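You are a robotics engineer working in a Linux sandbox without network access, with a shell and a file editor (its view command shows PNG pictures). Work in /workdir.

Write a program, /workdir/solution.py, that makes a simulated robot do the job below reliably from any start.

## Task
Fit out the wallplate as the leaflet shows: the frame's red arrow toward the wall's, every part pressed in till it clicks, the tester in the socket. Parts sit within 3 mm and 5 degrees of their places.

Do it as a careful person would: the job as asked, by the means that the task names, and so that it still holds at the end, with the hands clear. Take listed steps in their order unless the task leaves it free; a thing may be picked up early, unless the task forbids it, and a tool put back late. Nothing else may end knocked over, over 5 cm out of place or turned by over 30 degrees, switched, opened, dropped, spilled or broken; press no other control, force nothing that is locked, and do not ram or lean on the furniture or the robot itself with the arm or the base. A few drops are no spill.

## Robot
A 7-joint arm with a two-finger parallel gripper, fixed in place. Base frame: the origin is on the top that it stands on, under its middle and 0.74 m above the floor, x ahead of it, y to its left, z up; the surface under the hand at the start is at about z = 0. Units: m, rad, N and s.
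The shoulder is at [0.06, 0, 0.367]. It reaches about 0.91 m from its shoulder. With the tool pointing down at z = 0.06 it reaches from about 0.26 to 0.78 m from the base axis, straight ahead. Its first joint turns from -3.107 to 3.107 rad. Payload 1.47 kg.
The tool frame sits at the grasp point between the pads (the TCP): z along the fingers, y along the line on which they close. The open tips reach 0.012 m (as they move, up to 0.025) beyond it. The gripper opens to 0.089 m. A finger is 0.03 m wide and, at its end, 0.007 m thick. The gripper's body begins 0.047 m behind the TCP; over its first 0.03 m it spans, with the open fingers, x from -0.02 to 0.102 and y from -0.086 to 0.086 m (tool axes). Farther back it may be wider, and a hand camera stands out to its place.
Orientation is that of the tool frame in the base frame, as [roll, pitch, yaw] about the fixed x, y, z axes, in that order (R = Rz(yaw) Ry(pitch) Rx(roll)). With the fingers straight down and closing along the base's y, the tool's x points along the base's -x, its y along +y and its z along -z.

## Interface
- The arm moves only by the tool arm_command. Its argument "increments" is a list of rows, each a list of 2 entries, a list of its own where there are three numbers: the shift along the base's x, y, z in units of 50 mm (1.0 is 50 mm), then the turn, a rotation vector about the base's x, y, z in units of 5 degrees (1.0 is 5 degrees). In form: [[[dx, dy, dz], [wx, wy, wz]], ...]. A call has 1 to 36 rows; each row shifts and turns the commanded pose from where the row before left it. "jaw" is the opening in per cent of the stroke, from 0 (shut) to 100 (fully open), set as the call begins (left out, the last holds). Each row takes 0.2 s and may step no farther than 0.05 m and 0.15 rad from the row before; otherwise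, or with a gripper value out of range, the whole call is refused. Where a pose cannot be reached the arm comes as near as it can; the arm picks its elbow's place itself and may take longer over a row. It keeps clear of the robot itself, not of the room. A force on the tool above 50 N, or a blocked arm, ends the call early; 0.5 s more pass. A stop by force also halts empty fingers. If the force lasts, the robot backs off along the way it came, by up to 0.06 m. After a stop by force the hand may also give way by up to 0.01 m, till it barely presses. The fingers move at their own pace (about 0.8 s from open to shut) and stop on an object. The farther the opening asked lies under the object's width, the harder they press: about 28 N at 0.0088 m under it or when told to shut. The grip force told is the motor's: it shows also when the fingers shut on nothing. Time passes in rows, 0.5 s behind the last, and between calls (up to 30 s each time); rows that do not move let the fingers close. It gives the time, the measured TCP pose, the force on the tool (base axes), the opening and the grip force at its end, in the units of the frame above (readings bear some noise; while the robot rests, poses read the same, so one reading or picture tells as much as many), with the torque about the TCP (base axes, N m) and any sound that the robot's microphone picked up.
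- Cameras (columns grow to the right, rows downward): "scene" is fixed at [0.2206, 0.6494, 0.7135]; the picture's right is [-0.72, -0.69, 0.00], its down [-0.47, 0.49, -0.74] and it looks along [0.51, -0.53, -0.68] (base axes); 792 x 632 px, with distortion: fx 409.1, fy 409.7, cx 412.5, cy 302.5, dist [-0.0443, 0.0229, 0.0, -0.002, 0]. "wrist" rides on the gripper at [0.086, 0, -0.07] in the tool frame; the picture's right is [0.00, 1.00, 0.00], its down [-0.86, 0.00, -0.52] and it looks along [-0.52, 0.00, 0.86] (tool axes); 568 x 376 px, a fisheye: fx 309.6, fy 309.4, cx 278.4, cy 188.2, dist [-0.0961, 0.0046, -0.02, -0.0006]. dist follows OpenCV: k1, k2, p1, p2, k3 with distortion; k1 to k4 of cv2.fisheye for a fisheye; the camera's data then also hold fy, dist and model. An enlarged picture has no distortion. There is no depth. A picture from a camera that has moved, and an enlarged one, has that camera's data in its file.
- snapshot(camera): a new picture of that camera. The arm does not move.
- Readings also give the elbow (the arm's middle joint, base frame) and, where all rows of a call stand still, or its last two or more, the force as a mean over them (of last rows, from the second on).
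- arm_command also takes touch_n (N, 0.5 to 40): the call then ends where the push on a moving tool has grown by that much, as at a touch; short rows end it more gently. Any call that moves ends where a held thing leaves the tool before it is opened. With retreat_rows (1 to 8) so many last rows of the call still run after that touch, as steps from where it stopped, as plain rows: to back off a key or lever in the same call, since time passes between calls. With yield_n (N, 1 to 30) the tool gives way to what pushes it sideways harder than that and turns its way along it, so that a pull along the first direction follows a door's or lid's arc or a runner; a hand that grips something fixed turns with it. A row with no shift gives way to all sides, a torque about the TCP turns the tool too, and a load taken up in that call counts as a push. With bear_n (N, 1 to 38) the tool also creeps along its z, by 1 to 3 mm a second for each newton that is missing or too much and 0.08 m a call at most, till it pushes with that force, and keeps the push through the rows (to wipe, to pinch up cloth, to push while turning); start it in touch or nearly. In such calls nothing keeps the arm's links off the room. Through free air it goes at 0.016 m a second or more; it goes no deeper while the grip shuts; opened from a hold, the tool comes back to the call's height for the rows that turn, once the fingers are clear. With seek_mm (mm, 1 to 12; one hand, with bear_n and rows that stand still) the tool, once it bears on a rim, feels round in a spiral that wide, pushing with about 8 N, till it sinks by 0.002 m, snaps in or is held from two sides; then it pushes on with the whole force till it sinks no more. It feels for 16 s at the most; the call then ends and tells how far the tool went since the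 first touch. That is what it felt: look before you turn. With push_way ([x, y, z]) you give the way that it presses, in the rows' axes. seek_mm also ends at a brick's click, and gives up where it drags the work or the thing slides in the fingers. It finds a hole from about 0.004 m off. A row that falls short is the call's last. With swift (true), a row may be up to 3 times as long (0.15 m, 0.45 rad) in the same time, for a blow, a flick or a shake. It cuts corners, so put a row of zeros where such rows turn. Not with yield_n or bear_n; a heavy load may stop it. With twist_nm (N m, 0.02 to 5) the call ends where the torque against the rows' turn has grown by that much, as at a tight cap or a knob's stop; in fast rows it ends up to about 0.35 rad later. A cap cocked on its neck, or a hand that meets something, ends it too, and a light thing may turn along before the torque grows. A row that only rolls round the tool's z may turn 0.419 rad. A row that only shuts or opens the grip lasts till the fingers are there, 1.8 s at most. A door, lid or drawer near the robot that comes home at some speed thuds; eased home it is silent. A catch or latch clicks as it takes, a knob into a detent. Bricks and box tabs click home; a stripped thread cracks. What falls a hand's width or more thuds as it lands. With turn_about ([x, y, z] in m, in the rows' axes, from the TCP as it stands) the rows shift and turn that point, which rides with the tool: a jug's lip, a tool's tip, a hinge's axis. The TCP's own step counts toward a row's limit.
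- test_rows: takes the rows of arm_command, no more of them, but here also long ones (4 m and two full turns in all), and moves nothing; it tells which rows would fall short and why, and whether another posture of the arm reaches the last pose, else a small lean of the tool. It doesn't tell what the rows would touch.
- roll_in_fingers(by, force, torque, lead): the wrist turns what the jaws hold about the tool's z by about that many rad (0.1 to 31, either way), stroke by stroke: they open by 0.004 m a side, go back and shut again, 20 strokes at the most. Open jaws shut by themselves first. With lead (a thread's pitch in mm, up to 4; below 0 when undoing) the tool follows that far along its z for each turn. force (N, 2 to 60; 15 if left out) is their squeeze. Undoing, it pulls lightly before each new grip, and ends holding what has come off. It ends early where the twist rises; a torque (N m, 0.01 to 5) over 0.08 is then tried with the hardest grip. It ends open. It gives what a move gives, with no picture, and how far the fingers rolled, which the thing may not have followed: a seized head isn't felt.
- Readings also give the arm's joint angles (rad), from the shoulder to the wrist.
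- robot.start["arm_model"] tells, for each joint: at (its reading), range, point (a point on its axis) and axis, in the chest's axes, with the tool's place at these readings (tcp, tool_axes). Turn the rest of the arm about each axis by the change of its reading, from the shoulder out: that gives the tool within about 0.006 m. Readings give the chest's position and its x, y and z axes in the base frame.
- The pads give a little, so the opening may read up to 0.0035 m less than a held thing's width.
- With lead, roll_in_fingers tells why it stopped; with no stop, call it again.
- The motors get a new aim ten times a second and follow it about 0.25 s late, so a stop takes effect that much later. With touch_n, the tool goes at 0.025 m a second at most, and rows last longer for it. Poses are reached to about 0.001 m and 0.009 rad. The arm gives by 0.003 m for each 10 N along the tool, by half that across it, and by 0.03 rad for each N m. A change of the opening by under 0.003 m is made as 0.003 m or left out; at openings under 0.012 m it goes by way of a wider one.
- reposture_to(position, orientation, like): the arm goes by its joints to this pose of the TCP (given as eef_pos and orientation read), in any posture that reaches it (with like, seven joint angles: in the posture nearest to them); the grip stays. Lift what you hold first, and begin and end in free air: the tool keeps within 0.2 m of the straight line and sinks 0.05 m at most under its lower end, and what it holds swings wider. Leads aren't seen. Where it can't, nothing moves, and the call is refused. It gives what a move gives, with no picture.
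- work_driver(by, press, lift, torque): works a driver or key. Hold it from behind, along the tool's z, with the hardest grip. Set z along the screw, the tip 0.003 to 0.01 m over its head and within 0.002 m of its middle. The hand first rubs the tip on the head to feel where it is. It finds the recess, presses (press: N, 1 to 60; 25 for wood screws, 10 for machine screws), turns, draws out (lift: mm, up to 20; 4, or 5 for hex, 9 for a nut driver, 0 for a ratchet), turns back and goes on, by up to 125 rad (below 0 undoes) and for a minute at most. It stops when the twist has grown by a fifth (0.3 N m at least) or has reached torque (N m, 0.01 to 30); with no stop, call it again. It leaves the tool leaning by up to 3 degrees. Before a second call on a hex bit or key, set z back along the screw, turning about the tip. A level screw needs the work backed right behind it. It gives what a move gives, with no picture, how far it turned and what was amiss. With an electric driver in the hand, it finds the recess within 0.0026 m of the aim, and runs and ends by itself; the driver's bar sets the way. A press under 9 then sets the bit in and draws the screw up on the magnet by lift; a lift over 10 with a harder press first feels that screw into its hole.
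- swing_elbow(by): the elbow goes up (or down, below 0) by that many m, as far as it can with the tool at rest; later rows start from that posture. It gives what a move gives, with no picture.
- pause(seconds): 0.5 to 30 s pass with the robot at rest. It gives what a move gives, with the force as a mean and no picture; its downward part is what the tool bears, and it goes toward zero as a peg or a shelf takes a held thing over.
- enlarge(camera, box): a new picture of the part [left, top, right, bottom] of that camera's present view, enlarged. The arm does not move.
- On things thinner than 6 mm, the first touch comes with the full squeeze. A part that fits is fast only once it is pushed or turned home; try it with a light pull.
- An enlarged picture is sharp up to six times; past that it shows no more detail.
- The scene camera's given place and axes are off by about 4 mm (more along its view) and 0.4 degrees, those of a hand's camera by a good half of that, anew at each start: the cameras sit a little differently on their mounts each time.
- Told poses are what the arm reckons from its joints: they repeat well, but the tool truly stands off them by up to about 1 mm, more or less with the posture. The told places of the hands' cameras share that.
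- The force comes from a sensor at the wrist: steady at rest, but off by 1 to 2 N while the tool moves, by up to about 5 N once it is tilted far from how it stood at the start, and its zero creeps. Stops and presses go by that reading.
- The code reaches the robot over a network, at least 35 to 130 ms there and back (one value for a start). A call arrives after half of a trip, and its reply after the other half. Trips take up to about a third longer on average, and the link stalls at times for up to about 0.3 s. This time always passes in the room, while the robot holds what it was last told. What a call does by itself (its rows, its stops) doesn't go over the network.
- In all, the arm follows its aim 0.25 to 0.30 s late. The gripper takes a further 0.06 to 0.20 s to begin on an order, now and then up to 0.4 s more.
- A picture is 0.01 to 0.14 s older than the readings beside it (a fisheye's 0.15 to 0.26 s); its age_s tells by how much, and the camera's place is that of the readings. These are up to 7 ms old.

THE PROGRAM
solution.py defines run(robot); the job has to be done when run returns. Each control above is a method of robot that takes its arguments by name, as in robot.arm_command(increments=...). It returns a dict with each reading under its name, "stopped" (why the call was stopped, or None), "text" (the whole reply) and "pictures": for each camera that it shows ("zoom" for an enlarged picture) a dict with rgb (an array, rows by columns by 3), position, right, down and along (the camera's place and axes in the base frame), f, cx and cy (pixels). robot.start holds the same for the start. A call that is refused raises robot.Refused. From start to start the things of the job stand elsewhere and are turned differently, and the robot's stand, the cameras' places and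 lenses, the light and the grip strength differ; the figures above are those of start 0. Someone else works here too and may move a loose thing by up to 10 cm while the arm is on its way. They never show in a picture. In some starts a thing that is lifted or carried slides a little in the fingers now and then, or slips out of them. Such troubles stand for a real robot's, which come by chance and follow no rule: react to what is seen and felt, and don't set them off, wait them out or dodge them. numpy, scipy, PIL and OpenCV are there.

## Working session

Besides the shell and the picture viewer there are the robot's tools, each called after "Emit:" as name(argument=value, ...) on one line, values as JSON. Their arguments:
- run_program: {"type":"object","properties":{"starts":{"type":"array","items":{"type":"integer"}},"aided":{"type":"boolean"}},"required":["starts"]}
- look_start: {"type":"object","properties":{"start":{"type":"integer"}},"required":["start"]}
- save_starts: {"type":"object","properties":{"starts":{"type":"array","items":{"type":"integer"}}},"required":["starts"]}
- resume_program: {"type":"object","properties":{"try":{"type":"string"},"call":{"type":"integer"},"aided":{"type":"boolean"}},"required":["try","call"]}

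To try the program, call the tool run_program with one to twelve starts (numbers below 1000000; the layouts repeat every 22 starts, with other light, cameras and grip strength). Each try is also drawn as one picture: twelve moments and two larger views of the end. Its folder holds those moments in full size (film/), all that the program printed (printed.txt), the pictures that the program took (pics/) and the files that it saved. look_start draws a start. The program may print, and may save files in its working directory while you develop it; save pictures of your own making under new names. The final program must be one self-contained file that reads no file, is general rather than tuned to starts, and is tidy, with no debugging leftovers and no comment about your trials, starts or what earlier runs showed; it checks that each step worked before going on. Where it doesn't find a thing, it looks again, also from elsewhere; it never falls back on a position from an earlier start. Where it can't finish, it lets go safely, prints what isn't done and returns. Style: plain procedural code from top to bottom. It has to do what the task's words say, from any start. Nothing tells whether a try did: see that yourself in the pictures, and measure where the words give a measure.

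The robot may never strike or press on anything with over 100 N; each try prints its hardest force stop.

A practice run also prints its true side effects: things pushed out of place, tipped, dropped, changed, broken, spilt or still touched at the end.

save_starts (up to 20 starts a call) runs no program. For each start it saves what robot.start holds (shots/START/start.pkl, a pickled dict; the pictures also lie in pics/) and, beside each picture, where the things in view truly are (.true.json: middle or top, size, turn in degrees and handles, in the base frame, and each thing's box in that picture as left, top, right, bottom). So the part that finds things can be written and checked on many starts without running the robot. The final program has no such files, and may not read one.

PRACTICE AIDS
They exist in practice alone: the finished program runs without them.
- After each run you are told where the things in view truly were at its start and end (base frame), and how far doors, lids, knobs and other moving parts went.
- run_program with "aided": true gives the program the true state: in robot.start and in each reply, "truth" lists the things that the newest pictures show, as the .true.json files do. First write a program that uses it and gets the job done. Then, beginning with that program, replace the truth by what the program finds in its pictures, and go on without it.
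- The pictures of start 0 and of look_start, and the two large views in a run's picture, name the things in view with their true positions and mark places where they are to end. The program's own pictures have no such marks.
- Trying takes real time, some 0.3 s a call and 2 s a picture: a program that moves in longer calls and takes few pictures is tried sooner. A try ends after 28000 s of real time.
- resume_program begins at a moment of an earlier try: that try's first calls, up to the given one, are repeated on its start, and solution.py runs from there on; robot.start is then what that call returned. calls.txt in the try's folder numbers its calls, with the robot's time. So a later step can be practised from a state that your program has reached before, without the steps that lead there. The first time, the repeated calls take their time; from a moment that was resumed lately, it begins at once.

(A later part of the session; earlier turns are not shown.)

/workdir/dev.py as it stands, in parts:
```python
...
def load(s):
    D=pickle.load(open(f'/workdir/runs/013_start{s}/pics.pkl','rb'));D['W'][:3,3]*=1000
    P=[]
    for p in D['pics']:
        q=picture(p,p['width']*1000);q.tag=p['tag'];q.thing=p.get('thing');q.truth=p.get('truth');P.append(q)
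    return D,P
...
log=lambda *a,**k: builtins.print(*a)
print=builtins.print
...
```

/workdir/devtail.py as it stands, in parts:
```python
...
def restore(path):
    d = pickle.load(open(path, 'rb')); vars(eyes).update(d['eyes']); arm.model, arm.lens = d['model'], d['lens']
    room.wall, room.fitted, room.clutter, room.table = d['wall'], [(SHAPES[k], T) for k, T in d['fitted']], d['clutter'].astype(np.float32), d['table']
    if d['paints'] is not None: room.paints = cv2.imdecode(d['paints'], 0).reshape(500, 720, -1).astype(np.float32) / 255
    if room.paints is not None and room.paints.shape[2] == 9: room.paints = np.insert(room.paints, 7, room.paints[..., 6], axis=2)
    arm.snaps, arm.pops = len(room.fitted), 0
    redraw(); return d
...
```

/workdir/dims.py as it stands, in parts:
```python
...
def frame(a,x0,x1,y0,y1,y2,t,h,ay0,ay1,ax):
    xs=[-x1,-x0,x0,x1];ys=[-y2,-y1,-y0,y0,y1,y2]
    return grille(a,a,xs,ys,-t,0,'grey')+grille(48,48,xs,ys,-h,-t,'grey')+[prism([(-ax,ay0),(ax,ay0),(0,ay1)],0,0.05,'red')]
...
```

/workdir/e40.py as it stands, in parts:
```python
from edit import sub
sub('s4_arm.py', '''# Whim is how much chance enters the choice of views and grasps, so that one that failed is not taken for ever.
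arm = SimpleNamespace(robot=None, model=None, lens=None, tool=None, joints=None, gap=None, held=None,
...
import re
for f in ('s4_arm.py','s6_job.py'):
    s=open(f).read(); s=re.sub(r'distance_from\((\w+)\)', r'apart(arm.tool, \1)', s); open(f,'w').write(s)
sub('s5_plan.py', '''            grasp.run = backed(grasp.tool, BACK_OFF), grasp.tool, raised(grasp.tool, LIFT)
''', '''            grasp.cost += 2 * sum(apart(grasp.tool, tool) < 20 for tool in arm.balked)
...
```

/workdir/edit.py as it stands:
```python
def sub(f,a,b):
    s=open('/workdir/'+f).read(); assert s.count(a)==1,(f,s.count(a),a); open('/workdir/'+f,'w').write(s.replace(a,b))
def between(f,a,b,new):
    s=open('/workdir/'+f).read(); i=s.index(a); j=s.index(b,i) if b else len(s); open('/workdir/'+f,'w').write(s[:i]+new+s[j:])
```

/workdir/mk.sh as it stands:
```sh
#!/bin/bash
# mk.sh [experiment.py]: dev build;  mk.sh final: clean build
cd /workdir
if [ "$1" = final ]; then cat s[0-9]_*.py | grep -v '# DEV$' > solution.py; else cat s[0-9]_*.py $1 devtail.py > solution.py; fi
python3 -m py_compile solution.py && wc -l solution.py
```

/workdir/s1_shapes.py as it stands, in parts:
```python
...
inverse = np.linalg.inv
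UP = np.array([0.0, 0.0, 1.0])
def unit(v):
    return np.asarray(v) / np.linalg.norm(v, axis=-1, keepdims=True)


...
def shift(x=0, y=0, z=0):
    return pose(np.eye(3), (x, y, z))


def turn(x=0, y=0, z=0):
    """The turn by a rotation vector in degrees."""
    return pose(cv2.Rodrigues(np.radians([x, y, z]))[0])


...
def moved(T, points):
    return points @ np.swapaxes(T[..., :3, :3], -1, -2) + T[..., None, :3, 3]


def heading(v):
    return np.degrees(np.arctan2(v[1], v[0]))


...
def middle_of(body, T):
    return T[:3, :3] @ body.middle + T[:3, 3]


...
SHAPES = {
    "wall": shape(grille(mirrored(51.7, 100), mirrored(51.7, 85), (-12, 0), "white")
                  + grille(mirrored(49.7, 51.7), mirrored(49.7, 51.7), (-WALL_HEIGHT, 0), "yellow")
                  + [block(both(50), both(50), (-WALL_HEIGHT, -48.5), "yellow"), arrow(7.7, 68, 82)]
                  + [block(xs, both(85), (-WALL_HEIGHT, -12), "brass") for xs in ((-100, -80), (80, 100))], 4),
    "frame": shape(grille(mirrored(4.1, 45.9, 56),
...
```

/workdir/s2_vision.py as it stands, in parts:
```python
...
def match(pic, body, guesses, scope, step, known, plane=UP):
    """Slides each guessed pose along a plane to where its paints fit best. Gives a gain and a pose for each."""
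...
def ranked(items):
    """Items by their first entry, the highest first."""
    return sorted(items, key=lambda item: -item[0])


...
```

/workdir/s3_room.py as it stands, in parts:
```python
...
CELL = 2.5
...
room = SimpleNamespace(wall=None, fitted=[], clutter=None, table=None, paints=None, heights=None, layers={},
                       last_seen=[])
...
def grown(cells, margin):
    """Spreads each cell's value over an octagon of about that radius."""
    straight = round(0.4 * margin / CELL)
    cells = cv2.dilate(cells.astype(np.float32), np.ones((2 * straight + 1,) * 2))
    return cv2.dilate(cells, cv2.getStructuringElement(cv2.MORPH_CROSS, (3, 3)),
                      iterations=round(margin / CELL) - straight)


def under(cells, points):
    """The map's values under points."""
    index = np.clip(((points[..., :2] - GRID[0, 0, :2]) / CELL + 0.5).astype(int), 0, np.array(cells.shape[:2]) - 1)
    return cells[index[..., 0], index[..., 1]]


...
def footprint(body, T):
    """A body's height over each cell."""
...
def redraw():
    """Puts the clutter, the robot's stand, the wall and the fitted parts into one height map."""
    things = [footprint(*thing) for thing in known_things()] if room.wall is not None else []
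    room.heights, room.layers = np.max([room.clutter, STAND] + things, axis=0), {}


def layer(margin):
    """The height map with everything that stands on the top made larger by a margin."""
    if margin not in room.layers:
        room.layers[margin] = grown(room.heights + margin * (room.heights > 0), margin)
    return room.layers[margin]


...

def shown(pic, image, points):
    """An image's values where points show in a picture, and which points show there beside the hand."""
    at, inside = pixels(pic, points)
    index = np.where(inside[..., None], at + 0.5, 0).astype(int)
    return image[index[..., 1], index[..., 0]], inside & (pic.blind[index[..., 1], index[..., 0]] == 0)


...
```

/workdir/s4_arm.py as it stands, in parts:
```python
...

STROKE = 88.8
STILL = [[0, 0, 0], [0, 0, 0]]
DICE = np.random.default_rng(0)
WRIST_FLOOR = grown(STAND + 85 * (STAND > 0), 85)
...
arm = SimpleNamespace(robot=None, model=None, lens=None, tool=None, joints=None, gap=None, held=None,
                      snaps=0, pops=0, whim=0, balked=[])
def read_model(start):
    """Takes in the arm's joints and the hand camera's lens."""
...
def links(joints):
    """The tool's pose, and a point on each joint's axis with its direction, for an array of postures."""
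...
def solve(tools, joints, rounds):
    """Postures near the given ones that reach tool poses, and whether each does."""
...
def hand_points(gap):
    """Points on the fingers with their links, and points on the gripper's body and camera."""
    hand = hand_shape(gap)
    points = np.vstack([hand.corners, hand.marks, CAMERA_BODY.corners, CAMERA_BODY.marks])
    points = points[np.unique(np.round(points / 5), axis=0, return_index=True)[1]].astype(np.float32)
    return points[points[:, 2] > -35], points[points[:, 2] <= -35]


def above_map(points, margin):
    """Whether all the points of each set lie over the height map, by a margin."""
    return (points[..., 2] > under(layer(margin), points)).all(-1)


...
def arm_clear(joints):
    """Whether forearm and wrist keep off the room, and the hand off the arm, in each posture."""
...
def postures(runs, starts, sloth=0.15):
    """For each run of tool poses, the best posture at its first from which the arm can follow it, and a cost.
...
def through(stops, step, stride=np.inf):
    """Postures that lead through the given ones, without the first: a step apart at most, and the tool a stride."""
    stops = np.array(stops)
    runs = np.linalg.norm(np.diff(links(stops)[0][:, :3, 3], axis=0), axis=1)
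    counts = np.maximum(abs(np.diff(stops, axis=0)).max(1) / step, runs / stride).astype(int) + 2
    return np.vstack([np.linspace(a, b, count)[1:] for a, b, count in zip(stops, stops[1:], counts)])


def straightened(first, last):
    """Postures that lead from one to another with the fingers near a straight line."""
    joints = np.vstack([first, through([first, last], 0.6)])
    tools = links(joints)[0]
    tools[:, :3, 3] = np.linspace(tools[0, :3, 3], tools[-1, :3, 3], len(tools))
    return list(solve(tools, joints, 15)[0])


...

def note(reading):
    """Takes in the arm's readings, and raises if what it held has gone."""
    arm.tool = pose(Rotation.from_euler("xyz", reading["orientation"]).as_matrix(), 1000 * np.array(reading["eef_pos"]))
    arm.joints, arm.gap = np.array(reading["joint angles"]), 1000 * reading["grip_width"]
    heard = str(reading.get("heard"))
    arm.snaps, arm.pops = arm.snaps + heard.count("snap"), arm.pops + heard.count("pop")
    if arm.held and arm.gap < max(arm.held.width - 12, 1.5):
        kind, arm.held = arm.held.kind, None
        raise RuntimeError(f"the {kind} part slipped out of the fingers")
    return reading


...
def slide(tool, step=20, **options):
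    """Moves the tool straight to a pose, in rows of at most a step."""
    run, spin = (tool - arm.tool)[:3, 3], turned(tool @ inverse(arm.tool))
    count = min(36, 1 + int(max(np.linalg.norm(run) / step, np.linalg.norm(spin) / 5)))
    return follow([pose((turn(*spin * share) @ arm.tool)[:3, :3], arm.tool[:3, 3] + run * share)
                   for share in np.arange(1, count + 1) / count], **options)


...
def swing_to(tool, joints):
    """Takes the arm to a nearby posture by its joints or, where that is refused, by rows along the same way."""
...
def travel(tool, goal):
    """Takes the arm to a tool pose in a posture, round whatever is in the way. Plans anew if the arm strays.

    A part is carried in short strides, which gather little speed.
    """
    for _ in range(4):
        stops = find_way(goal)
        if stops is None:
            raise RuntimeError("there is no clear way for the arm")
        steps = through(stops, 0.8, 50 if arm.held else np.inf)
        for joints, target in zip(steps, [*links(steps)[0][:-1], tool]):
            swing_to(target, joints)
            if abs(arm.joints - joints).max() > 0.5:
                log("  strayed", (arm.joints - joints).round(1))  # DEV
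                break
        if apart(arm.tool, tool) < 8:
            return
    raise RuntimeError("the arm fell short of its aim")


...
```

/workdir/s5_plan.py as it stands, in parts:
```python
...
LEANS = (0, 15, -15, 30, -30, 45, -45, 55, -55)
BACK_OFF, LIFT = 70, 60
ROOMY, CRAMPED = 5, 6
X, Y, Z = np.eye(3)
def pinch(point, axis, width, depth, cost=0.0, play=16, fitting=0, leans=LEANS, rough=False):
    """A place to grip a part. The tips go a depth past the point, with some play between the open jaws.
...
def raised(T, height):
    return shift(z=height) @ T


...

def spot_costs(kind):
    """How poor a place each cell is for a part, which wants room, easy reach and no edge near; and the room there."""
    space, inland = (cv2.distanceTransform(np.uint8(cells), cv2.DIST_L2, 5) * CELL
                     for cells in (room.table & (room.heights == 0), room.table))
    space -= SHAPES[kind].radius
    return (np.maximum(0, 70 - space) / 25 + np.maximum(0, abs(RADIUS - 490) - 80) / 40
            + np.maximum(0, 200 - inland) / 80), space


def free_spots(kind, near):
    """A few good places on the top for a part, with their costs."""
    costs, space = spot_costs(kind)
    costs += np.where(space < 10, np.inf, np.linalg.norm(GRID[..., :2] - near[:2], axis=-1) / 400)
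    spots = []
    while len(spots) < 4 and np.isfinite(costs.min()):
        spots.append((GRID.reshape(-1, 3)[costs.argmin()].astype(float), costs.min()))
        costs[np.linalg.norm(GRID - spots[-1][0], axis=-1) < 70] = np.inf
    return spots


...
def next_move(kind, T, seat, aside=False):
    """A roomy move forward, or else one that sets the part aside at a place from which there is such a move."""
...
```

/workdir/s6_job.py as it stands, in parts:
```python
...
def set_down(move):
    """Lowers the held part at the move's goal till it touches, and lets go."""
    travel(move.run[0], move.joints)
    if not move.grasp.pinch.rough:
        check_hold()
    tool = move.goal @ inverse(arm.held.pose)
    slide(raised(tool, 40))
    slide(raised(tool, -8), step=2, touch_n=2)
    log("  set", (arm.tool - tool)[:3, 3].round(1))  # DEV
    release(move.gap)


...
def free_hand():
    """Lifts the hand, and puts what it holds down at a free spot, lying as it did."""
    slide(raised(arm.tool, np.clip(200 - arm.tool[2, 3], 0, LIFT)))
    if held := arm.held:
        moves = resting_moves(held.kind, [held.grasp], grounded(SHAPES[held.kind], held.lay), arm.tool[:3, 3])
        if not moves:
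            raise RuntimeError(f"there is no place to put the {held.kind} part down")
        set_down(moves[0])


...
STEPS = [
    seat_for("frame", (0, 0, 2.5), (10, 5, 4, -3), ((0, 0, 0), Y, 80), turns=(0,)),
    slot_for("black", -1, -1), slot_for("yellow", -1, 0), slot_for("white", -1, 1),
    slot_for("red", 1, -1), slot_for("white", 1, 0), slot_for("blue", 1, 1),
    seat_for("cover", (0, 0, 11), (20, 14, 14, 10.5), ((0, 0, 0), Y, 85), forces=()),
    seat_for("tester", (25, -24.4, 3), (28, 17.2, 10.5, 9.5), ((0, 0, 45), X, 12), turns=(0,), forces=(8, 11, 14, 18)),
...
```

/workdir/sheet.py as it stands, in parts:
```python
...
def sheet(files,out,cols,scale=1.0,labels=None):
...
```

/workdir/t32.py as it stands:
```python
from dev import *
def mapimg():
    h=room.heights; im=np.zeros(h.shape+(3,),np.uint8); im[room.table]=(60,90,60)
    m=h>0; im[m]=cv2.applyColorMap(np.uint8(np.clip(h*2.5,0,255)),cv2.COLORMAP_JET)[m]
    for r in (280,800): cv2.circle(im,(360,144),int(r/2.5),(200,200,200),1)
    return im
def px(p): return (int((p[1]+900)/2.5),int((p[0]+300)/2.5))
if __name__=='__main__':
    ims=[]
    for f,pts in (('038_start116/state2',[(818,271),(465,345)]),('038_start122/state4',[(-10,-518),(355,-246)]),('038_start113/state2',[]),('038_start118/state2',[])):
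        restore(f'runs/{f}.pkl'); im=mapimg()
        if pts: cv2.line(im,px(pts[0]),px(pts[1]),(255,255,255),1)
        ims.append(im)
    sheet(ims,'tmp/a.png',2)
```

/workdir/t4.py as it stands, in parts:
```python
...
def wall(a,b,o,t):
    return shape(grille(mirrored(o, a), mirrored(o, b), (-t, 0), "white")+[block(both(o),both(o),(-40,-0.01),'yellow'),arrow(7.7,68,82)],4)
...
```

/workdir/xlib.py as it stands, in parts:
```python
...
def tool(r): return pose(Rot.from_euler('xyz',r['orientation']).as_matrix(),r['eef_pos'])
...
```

View /workdir/tmp/a.png

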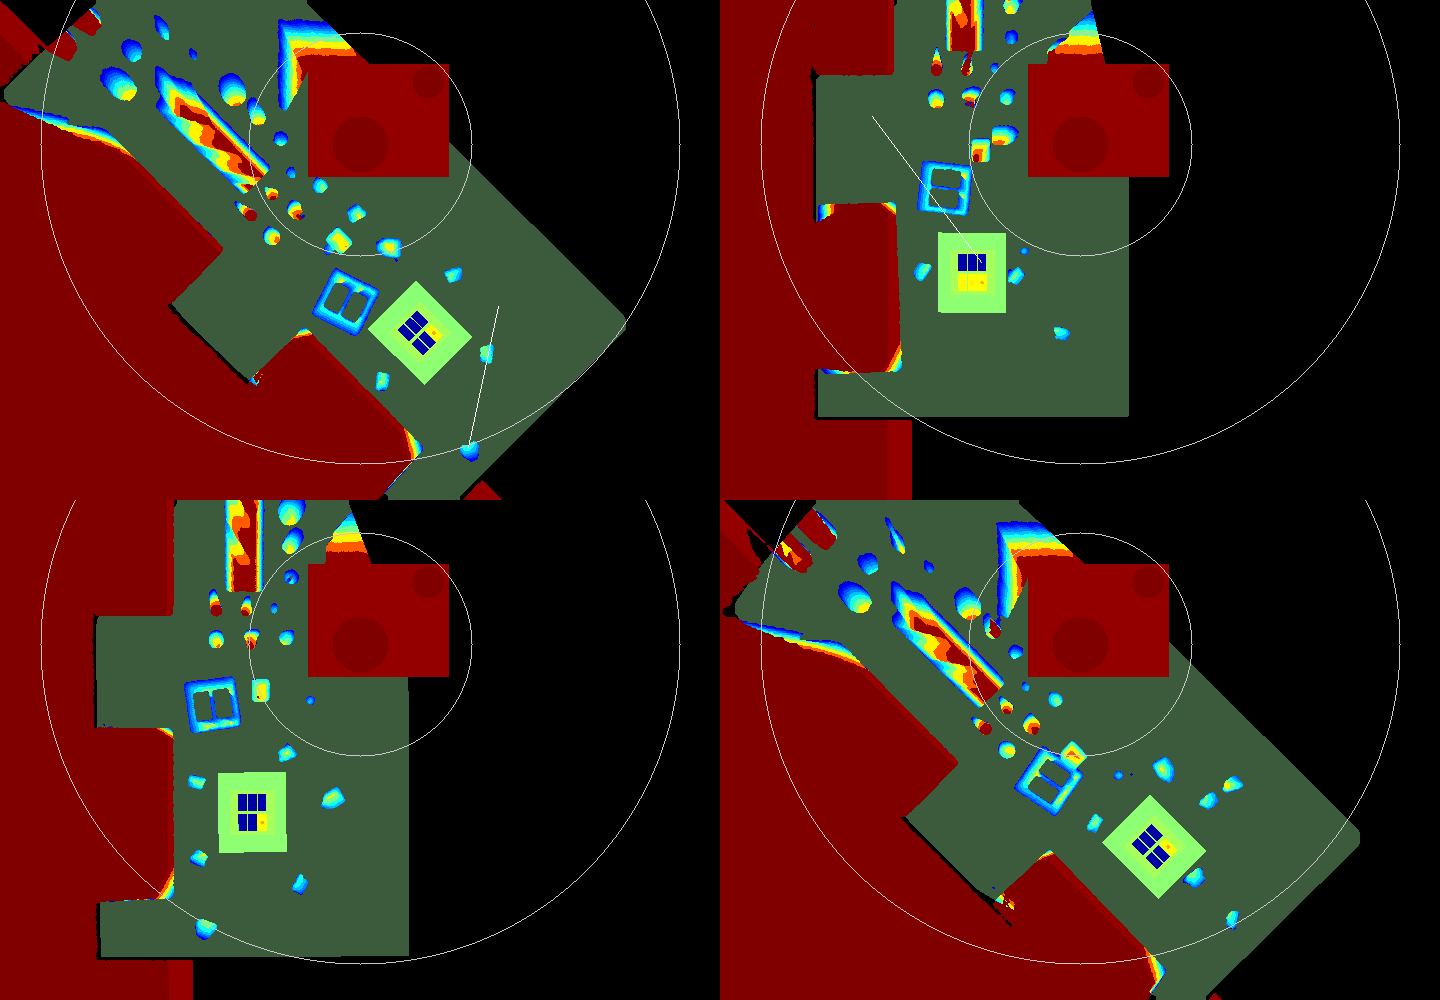

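```bash
cd /workdir && mkdir -p bak38 && cp s[0-9]_*.py bak38/ && cat > e41.py <<'EOF'
from edit import sub, between
# spot_costs moves to the map section
s=open('s5_plan.py').read(); a=s.index('def spot_costs'); b=s.index('def free_spots'); block=s[a:b]
open('s5_plan.py','w').write(s[:a]+s[b:])
sub('s3_room.py','def shown(pic', block+'def shown(pic')
s=open('s4_arm.py').read(); a=s.index('def straightened'); b=s.index('def note(')
new='''def moving_points():
    """Points on the hand and on what it holds, in the tool frame."""
    held = [moved(arm.held.pose, SHAPES[arm.held.kind].marks[::3])] if arm.held else []
    return np.vstack([*hand_points(round(arm.gap)), *held])


def way_clear(joints, margin):
    """Whether the arm, and what it holds, keep a margin along these postures. It may begin in a cramped one."""
    points, easy = moved(links(joints)[0], moving_points()), arm_clear(joints)
    return above_map(points, margin).all() and points[..., 2].min() > margin and easy[easy.argmax():].all()


def carrying_way(goal):
    """Postures that carry the held part low over the open top, where a fall does it least harm; or None."""
    middle = middle_of(SHAPES[arm.held.kind], arm.held.pose)
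    first, last = moved(links(np.array([arm.joints, goal]))[0], middle[None])[:, 0] * (1, 1, 0)
    strides = 1 + int(max(np.linalg.norm(last - first) / 40, abs(goal - arm.joints).max() / 0.4))
    share = np.linspace(0, 1, 3 * strides + 1)[:, None]
    joints = arm.joints + share * (goal - arm.joints)
    tools = links(joints)[0]
    tools[:, :3, 3] = -tools[:, :3, :3] @ middle
    points, harm, tracks = moved(tools, moving_points()), 1 + spot_costs(arm.held.kind)[0], []
    for bend in itertools.product(*[np.linspace(-16, 16, 9) * strides] * 2, [0]):
        track = first + share * (last - first) + 4 * share * (1 - share) * bend
        ground = under(layer(15), points + track[:, None])
        for floor in LIFT * np.array([1, 2, 4]):
            track = np.c_[track[:, :2], maximum_filter1d((np.maximum(ground, floor) - points[..., 2]).max(1), 7)]
            times = 10 + np.linalg.norm(np.gradient(track, axis=0), axis=1)
            tracks.append((-(times * track[:, 2] * under(harm, track)).sum(), track[::3]))
    for _, track in ranked(tracks):
        stops, good = solve(np.array([shift(*place) for place in track]) @ tools[::3], joints[::3], 20)
        if good.all() and way_clear(through(stops, 0.04), 7.5) and way_clear(through([stops[-1], goal], 0.04), 2.5):
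            return [arm.joints, *stops, goal]
    return None


def find_way(goal):
    """Postures that lead from the present one to a goal, as low as leaves room; None if there is no way."""
    ends = np.array([arm.joints, goal])
    lifts = (0, 50, 120, 220, 330)
    lifted = [solve(shift(z=lift) @ links(ends)[0], ends, 20)[0] for lift in lifts]
    pairs = sorted(itertools.product(range(len(lifts)), repeat=2), key=lambda pair: sum(pair) + max(pair))
    for margin, (a, b) in itertools.product((30, 15, 5), pairs):
        stops = [lifted[a][0], lifted[b][1]]
        if way_clear(through(stops, 0.04), margin) and way_clear(through([stops[1], goal], 0.04), 2.5):
            return [arm.joints] * (a > 0) + stops + [goal] * (b > 0)
    return None


'''
open('s4_arm.py','w').write(s[:a]+new+s[b:])
sub('s4_arm.py','        stops = find_way(goal)\n','        stops = (arm.held and carrying_way(goal)) or find_way(goal)\n')
sub('s4_arm.py','STROKE = 88.8\n','STROKE = 88.8\nBACK_OFF, LIFT = 70, 28\n')
sub('s5_plan.py','BACK_OFF, LIFT = 70, 60\n','')
sub('s6_job.py','    slide(raised(tool, 40))\n','    slide(raised(tool, LIFT))\n')
sub('s6_job.py','np.clip(200 - arm.tool[2, 3], 0, LIFT)','np.clip(200 - arm.tool[2, 3], 0, LIFT if arm.held else BACK_OFF)')
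EOF
python3 e41.py; sed -n 1,22p s1_shapes.py; grep -n "LIFT" s[0-9]_*.py; grep -n -A4 "^def ranked\|^def moved\|^def middle_of" s[12]_*.py
```

```text
"""Fits out the wallplate: frame, six modules, cover, tester and knob.

Lengths are in mm, and poses are 4 x 4 matrices in the base frame. The wall's own frame has
x to the right, y along its red arrow and z up from its face. Parts are found by matching
their shapes to the hand camera's pictures, and moves are planned over a height map.
"""
import itertools
from functools import lru_cache
from types import SimpleNamespace

import cv2
import numpy as np
from scipy import ndimage
from scipy.spatial import ConvexHull
from scipy.spatial.transform import Rotation


# ---------------------------------------------------------------- geometry

inverse = np.linalg.inv
UP = np.array([0.0, 0.0, 1.0])

s4_arm.py:6:BACK_OFF, LIFT = 70, 28
s4_arm.py:149:        for floor in LIFT * np.array([1, 2, 4]):
s5_plan.py:122:            grasp.run = backed(grasp.tool, BACK_OFF), grasp.tool, raised(grasp.tool, LIFT)
s5_plan.py:174:                                         run=(raised(tool, LIFT), tool, backed(tool, BACK_OFF)),
s6_job.py:283:    slide(raised(arm.tool, LIFT))
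s6_job.py:305:    slide(raised(tool, LIFT))
s6_job.py:389:    slide(raised(arm.tool, np.clip(200 - arm.tool[2, 3], 0, LIFT if arm.held else BACK_OFF)))
s1_shapes.py:52:def moved(T, points):
s1_shapes.py-53-    return points @ np.swapaxes(T[..., :3, :3], -1, -2) + T[..., None, :3, 3]
s1_shapes.py-54-
s1_shapes.py-55-
s1_shapes.py-56-def heading(v):
--
s1_shapes.py:142:def middle_of(body, T):
s1_shapes.py-143-    return T[:3, :3] @ body.middle + T[:3, 3]
s1_shapes.py-144-
s1_shapes.py-145-
s1_shapes.py-146-def cast(body, T, eye, rays):
--
s2_vision.py:128:def ranked(items):
s2_vision.py-129-    """Items by their first entry, the highest first."""
s2_vision.py-130-    return sorted(items, key=lambda item: -item[0])
s2_vision.py-131-
s2_vision.py-132-
```

```bash
cd /workdir && sed -i 's/maximum_filter1d((np/ndimage.maximum_filter1d((np/' s4_arm.py && nproc && cat > t33.py <<'EOF'
from dev import *
import re,multiprocessing as mp
def old_way(goal):
    def straightened(first,last):
        joints=np.vstack([first,through([first,last],0.6)]);tools=links(joints)[0]
        tools[:,:3,3]=np.linspace(tools[0,:3,3],tools[-1,:3,3],len(tools));return list(solve(tools,joints,15)[0])
    ends=np.array([arm.joints,goal]);lifts=(32,82,152,252,362)
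    lifted=[solve(shift(z=l)@links(ends)[0],ends,20)[0] for l in lifts]
    pairs=sorted(itertools.product(range(5),repeat=2),key=lambda p:sum(p)+max(p))
    for margin,(a,b) in itertools.product((30,15,5),pairs):
        f,l=lifted[a][0],lifted[b][1]
        for st in [straightened(f,l),[f,l]]:
            if way_clear(through(st,0.04),margin): return [arm.joints]+st+[goal]
def cases(run):
    step=None;last=None
    for l in open(run+'/log.txt'):
        if l.startswith('STEP'): step=int(l.split()[1]);done=False
        m=re.match(r'\s*identify (\w+) (\w+) ([\d.]+) \[(.*?)\] \[(.*?)\] (\d)',l)
        if m: last=m
        if l.startswith('  move') and not done:
            done=True;yield run,step,shift(*map(float,last[4].split()))@turn(*map(float,last[5].split()))
def metric(st,kind):
    if st is None: return [np.nan]*5
    j=through(st,0.8,50);n=len(j);j=np.vstack([st[0],j]);T=links(j)[0]@arm.held.pose
    z=moved(T,SHAPES[kind].corners)[...,2].min(1);p=moved(T,SHAPES[kind].middle[None])[:,0]
    inland=cv2.distanceTransform(np.uint8(room.table),cv2.DIST_L2,5)*CELL
    return [n,z.mean(),z.max(),under(spot_costs(kind)[0],p).mean(),np.exp(-under(inland,p)/z).mean()*100]
def job(c):
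    run,step,T=c;restore(f'{run}/state{step}.pkl');seat=STEPS[step];kind=seat.kind;out=[]
    room.clutter[grown(footprint(SHAPES[kind],T)>0,22)>0]=0;redraw()
    for _ in range(4):
        arm.held=None;arm.joints=np.array([np.radians(heading(T[:3,3]-60*X)),0,0,1.4,0,1.4,0]);arm.gap=60
        mv=next_move(kind,T,seat)
        if mv is None: break
        g=mv.grasp;arm.gap=g.pinch.width;arm.held=SimpleNamespace(kind=kind,pose=inverse(g.grip))
        j=g.joints[None]
        for tool in g.run[1:]: j=solve(tool[None],j,15)[0]
        arm.joints=j[0];t=time.process_time();st=carrying_way(mv.joints);t=time.process_time()-t
        fb=st is None
        if fb: st=find_way(mv.joints)
        out.append((run[5:],step,mv.fits,fb,t,metric(st,kind),metric(old_way(mv.joints),kind),st and links(np.array(st))[0]@arm.held.pose))
        if mv.fits: break
        T=mv.goal
    return out
if __name__=='__main__':
    C=[c for r in sorted(glob.glob('runs/038_*')) for c in cases(r)][::int(sys.argv[1])]
    R=[o for r in mp.Pool(os.cpu_count()).map(job,C,1) for o in r];pickle.dump(R,open('tmp/carry.pkl','wb'))
    for fits in (False,True):
        S=[r for r in R if r[2]==fits]
        print('fits',fits,len(S),'fallback',sum(r[3] for r in S),'time',np.round(np.percentile([r[4] for r in S],[50,90,100]),1))
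        print(' new',np.nanmean([r[5] for r in S],0).round(1),'old',np.nanmean([r[6] for r in S],0).round(1))
    for r in R:
        if r[3] or r[5][2]>115 or r[4]>3: print(*r[:4],round(r[4],1),np.round(r[5]),np.round(r[6]))
EOF
time python3 t33.py 1
```

```text
2
fits False 124 fallback 0 time [0.1 0.2 0.4]
 new [ 9.6 33.1 41.7  1.4  1. ] old [ 8.1 66.4 96.3  1.5  7.8]
fits True 108 fallback 0 time [0.1 0.2 0.4]
 new [12.  57.2 90.7  2.8  1.5] old [  9.6 105.4 159.8   3.3   7.8]
038_start114 5 False False 0.2 [ 11.  93. 350.   0.  14.] [  6. 122. 309.   1.  21.]
038_start114 8 True False 0.2 [ 14.  58. 156.   3.   2.] [  7. 138. 238.   4.  12.]
038_start119 8 True False 0.4 [ 18.  69. 127.   2.   2.] [ 11.  95. 122.   2.   5.]
real	1m30.934s
user	2m58.146s
sys	0m0.720s
```

```bash
cd /workdir && cat > t34.py <<'EOF'
from t32 import *
R=pickle.load(open('tmp/carry.pkl','rb'));ims=[]
for run in ('038_start122','038_start118','038_start112','038_start113'):
    restore(f'runs/{run}/state1.pkl');im=cv2.resize(mapimg(),None,fx=2,fy=2,interpolation=cv2.INTER_NEAREST)
    for r in R:
        if r[0]==run and r[7] is not None:
            P=r[7][:,:3,3];pts=(np.c_[P[:,1]+900,P[:,0]+300]/1.25).astype(np.int32)
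            cv2.polylines(im,[pts],False,(255,255,255) if r[2] else (255,0,255),1,cv2.LINE_AA)
    c=(np.array([room.wall[1,3]+900,room.wall[0,3]+300])/1.25).astype(int)
    ims.append(im[max(0,c[1]-330):c[1]+270,max(0,c[0]-330):c[0]+330])
sheet(ims,'tmp/a.png',2,0.8)
t,p,a=links(np.array([[-1.14,-0.31,-1.17,2.94,0.09,0.6,-3.06],[0.33,-0.18,0.63,2.89,2.51,-0.25,2.4]]))
print(t.round(2));print(p.round())
EOF
python3 t34.py; grep -h -B3 -m1 "SHORT.*body" runs/038_start116/log.txt | cut -c1-190
```

```text
[[[   0.68    0.6     0.42  -15.86]
  [   0.67   -0.75   -0.01 -206.91]
  [   0.31    0.28   -0.91  118.97]
  [   0.      0.      0.      1.  ]]

 [[  -0.64    0.7     0.31  259.66]
  [   0.74    0.67    0.01  101.55]
  [  -0.2     0.24   -0.95  143.28]
  [   0.      0.      0.      1.  ]]]
[[[  60.    0.  367.]
  [  60.   -0.  367.]
  [  23.   81.  646.]
  [ -13.   43.  652.]
  [ -71. -150.  365.]
  [ -71. -150.  365.]
  [ -78. -206.  255.]]

 [[  60.    0.  367.]
  [  60.   -0.  367.]
  [  10.  -17.  655.]
  [  40.   26.  663.]
  [ 183.  175.  379.]
  [ 183.  175.  379.]
  [ 213.  100.  286.]]]
    REFUSED 1879 reposture_to it found no way ther [-1.53 -0.34 -0.81  2.97  0.13  0.64 -2.38] [-1.   -0.43 -1.39  2.94 -0.18  0.6  -2.9 ]
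  identify yellow black 0.0 [  52.6 -202.    23.2] [ 37.  76. -43.] 2
    REFUSED 1883 reposture_to it found no way ther [-1.14 -0.31 -1.17  2.94  0.09  0.6  -3.06] [-1.54 -0.76 -0.73  2.84 -0.1   1.13 -2.74]
    SHORT 1884 arm_command  row 1 (row 1: the arm would meet the robot's body; short by 0.004 m and 0.017 rad) [-1.14 -0.31 -1.17  2.94  0.09  0.6  -3.06]
```

View /workdir/tmp/a.png

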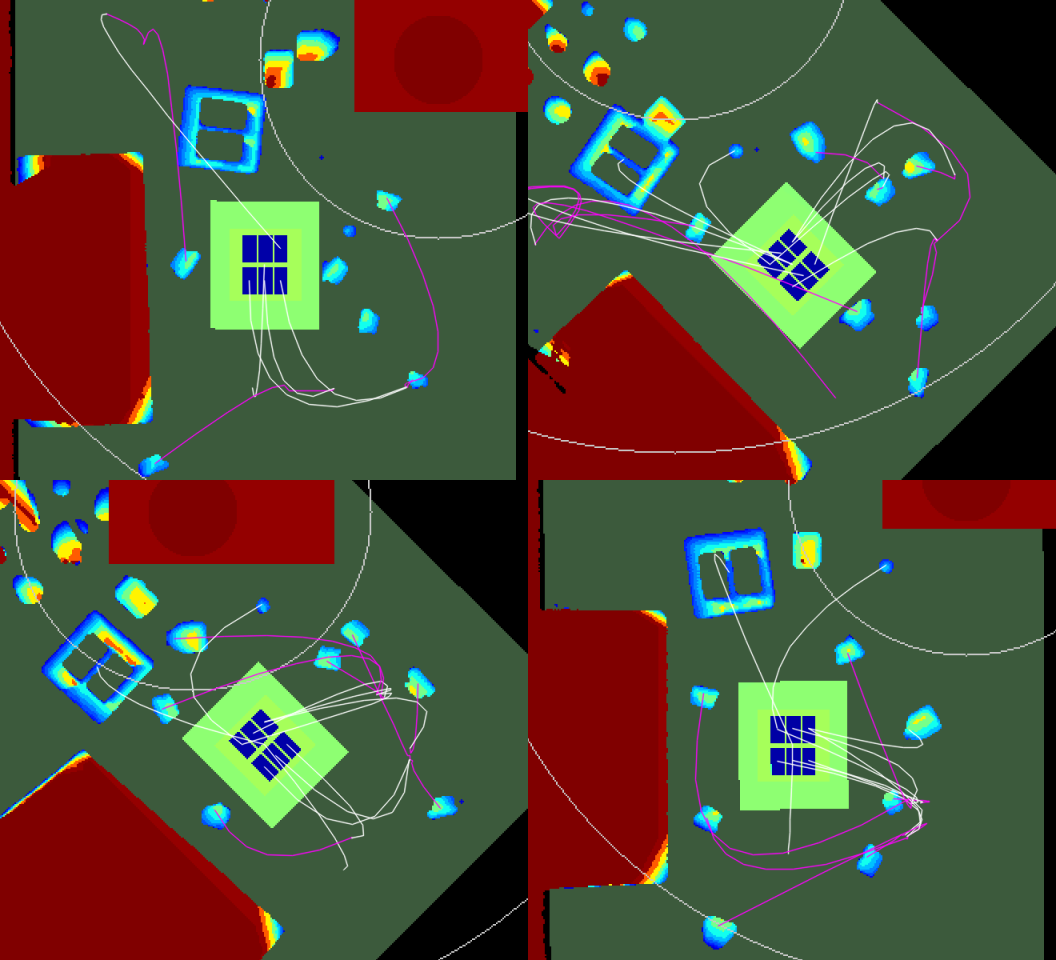

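```bash
cd /workdir
cat > x16.py <<'EOF'


def experiment(robot):
    read_model(robot.start); note(robot.start)
    for j in ([-1.5, -0.3, 0, 1.8, 0, 1.5, 0], [-1.5, -0.3, -0.4, 2.3, 0, 0.8, -1.5], [-1.53, -0.34, -0.81, 2.7, 0.13, 0.64, -2.38], [-1.53, -0.34, -0.81, 2.97, 0.13, 0.64, -2.38], [-1, -0.43, -1.39, 2.94, -0.18, 0.6, -2.9]):
        j = np.array(j); swing_to(links(j[None])[0][0], j); builtins.print(arm.joints.round(2))
    out = unit((arm.tool[:3, 3] - 60 * X) * (1, 1, 0))
    for name, d in (("out", out), ("up", UP), ("down", -UP), ("left", np.cross(UP, out)), ("right", -np.cross(UP, out)), ("outup", unit(out + UP)), ("back", -arm.tool[:3, 2])):
        builtins.print(name, robot.test_rows(increments=[[(0.4 * d).tolist(), [0, 0, 0]]] * 3)["text"][:230].replace("\n", " | "))
    j = np.array([-1.54, -0.76, -0.73, 2.84, -0.1, 1.13, -2.74]); swing_to(links(j[None])[0][0], j); builtins.print(arm.joints.round(2))
    slide(shift(*60 * out) @ arm.tool); builtins.print(arm.joints.round(2))
    swing_to(links(j[None])[0][0], j); builtins.print(arm.joints.round(2))
EOF
./mk.sh x16.py
```

```text
1864 solution.py
```

Emit:
resume_program(try="038_start116", call=1)

```text
start 116: the program ran to its end; ended at 1 s after 0 calls; force stops 0; side effects: none; picture: runs/039_start116/film.png
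truly, at the start (base frame, m): grey support frame middle [0.684, 0.371, 0.006], turned 144.0 degrees; white switch module middle [0.648, 0.056, 0.011], turned -6.0 degrees; white switch module middle [0.231, -0.011, 0.011], turned 122.0 degrees; blue dimmer module middle [0.383, 0.232, 0.012], turned -75.0 degrees; yellow bell push module middle [0.824, 0.273, 0.011], turned -71.0 degrees; black aerial module middle [0.477, 0.361, 0.012], turned -85.0 degrees; red socket module middle [0.583, 0.312, 0.011], turned 178.0 degrees; white cover plate middle [0.453, -0.037, 0.006], turned -117.0 degrees; white dimmer knob middle [0.323, -0.08, 0.008], turned -53.0 degrees; orange socket tester middle [0.316, 0.065, 0.011], turned 176.0 degrees; leaflet middle [0.734, -0.061, 0.133], turned -136.0 degrees; pressure gauge middle [0.237, -0.152, 0.023], turned -135.0 degrees; blue adaptor middle [0.29, -0.219, 0.021], turned -135.0 degrees; long brown pipe middle [0.237, -0.272, 0.043], turned -135.0 degrees; white test cap middle [0.163, -0.099, 0.013], turned -135.0 degrees
truly, at the end (base frame, m): grey support frame middle [0.684, 0.371, 0.006], turned 144.0 degrees; white switch module middle [0.648, 0.056, 0.011], turned -6.0 degrees; white switch module middle [0.231, -0.011, 0.011], turned 122.0 degrees; blue dimmer module middle [0.383, 0.232, 0.012], turned -75.0 degrees; yellow bell push module middle [0.824, 0.273, 0.011], turned -71.0 degrees; black aerial module middle [0.477, 0.361, 0.012], turned -85.0 degrees; red socket module middle [0.583, 0.312, 0.011], turned 178.0 degrees; white cover plate middle [0.453, -0.037, 0.006], turned -117.0 degrees; white dimmer knob middle [0.323, -0.08, 0.008], turned -53.0 degrees; orange socket tester middle [0.316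, 0.065, 0.011], turned 176.0 degrees; leaflet middle [0.734, -0.061, 0.133], turned -136.0 degrees; pressure gauge middle [0.237, -0.152, 0.023], turned -135.0 degrees; blue adaptor middle [0.29, -0.219, 0.021], turned -135.0 degrees; long brown pipe middle [0.237, -0.272, 0.043], turned -135.0 degrees; white test cap middle [0.163, -0.099, 0.013], turned -135.0 degrees
Traceback (most recent call last):
  File "solution.py", line 1862, in run
    try: (experiment if 'experiment' in globals() else real_run)(robot)
         ~~~~~~~~~~~~~~~~~~~~~~~~~~~~~~~~~~~~~~~~~~~~~~~~~~~~~~~^^^^^^^
  File "solution.py", line 1811, in experiment
    read_model(robot.start); note(robot.start)
    ~~~~~~~~~~^^^^^^^^^^^^^
  File "solution.py", line 770, in read_model
    arm.lens = picture(start["pictures"]["wrist"], STROKE)
                       ~~~~~~~~~~~~~~~~~^^^^^^^^^
KeyError: 'wrist'
 @ 0
END call 0 t 0 cpu 0 @ 0
```

```bash
cd /workdir && sed -i 's|read_model(robot.start); note(robot.start)|restore("/workdir/runs/038_start116/state0.pkl"); note(robot.pause(seconds=0.5))|' x16.py && ./mk.sh x16.py
```

```text
1864 solution.py
```

Emit:
resume_program(try="038_start116", call=1)

```text
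start 116: the program ran to its end; ended at 24 s after 19 calls; force stops 0; side effects: none; picture: runs/040_start116/film.png
truly, at the start (base frame, m): grey support frame middle [0.684, 0.371, 0.006], turned 144.0 degrees; white switch module middle [0.648, 0.056, 0.011], turned -6.0 degrees; white switch module middle [0.231, -0.011, 0.011], turned 122.0 degrees; blue dimmer module middle [0.383, 0.232, 0.012], turned -75.0 degrees; yellow bell push module middle [0.824, 0.273, 0.011], turned -71.0 degrees; black aerial module middle [0.477, 0.361, 0.012], turned -85.0 degrees; red socket module middle [0.583, 0.312, 0.011], turned 178.0 degrees; white cover plate middle [0.453, -0.037, 0.006], turned -117.0 degrees; white dimmer knob middle [0.323, -0.08, 0.008], turned -53.0 degrees; orange socket tester middle [0.316, 0.065, 0.011], turned 176.0 degrees; leaflet middle [0.734, -0.061, 0.133], turned -136.0 degrees; pressure gauge middle [0.237, -0.152, 0.023], turned -135.0 degrees; blue adaptor middle [0.29, -0.219, 0.021], turned -135.0 degrees; long brown pipe middle [0.237, -0.272, 0.043], turned -135.0 degrees; white test cap middle [0.163, -0.099, 0.013], turned -135.0 degrees
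truly, at the end (base frame, m): grey support frame middle [0.684, 0.371, 0.006], turned 144.0 degrees; white switch module middle [0.648, 0.056, 0.011], turned -6.0 degrees; white switch module middle [0.231, -0.011, 0.011], turned 122.0 degrees; blue dimmer module middle [0.383, 0.232, 0.012], turned -75.0 degrees; yellow bell push module middle [0.824, 0.273, 0.011], turned -71.0 degrees; black aerial module middle [0.477, 0.361, 0.012], turned -85.0 degrees; red socket module middle [0.583, 0.312, 0.011], turned 178.0 degrees; white cover plate middle [0.453, -0.037, 0.006], turned -117.0 degrees; white dimmer knob middle [0.323, -0.08, 0.008], turned -53.0 degrees; orange socket tester middle [0.316, 0.065, 0.011], turned 176.0 degrees; brown union tail middle [-0.007, -0.255, 0.018], turned -135.0 degrees; black union gasket middle [0.05, -0.198, 0.006], turned -135.0 degrees; orange strainer washer middle [0.134, -0.17, 0.008], turned -135.0 degrees; short brown pipe middle [0.184, -0.219, 0.026], turned -135.0 degrees; long brown pipe middle [0.237, -0.272, 0.043], turned -135.0 degrees; white test cap middle [0.163, -0.099, 0.013], turned -135.0 degrees
[-1.51 -0.3   0.01  1.8   0.    1.5   0.  ]
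[-1.44 -0.31 -0.46  2.3  -0.02  0.8  -1.48]
[-1.49 -0.35 -0.86  2.7   0.1   0.64 -2.35]
[-1.55 -0.34 -0.78  2.97  0.15  0.64 -2.39]
[-1.1  -0.3  -1.21  2.94  0.09  0.6  -3.07]
out every row is in reach
up would fall short: row 1, 2, 3 (row 1: the arm would meet the robot's body; short by 0.02 m and 0.0 rad; another posture of the arm reaches the last pose)
down every row is in reach
left every row is in reach
right would fall short: row 1, 2, 3 (row 1: the arm would meet the robot's body; short by 0.02 m and 0.0 rad; another posture of the arm reaches the last pose)
outup every row is in reach
back would fall short: row 1, 2, 3 (row 1: the arm would meet the robot's body; short by 0.02 m and 0.0 rad; another posture of the arm reaches the last pose)
[-1.1  -0.3  -1.21  2.94  0.09  0.6  -3.07]
[-0.51 -0.34 -1.72  2.75  0.02  0.61 -2.95]
[-0.93 -0.38 -1.28  2.78  0.15  0.79 -3.01]
END call 19 t 24 cpu 1 @ 19
```

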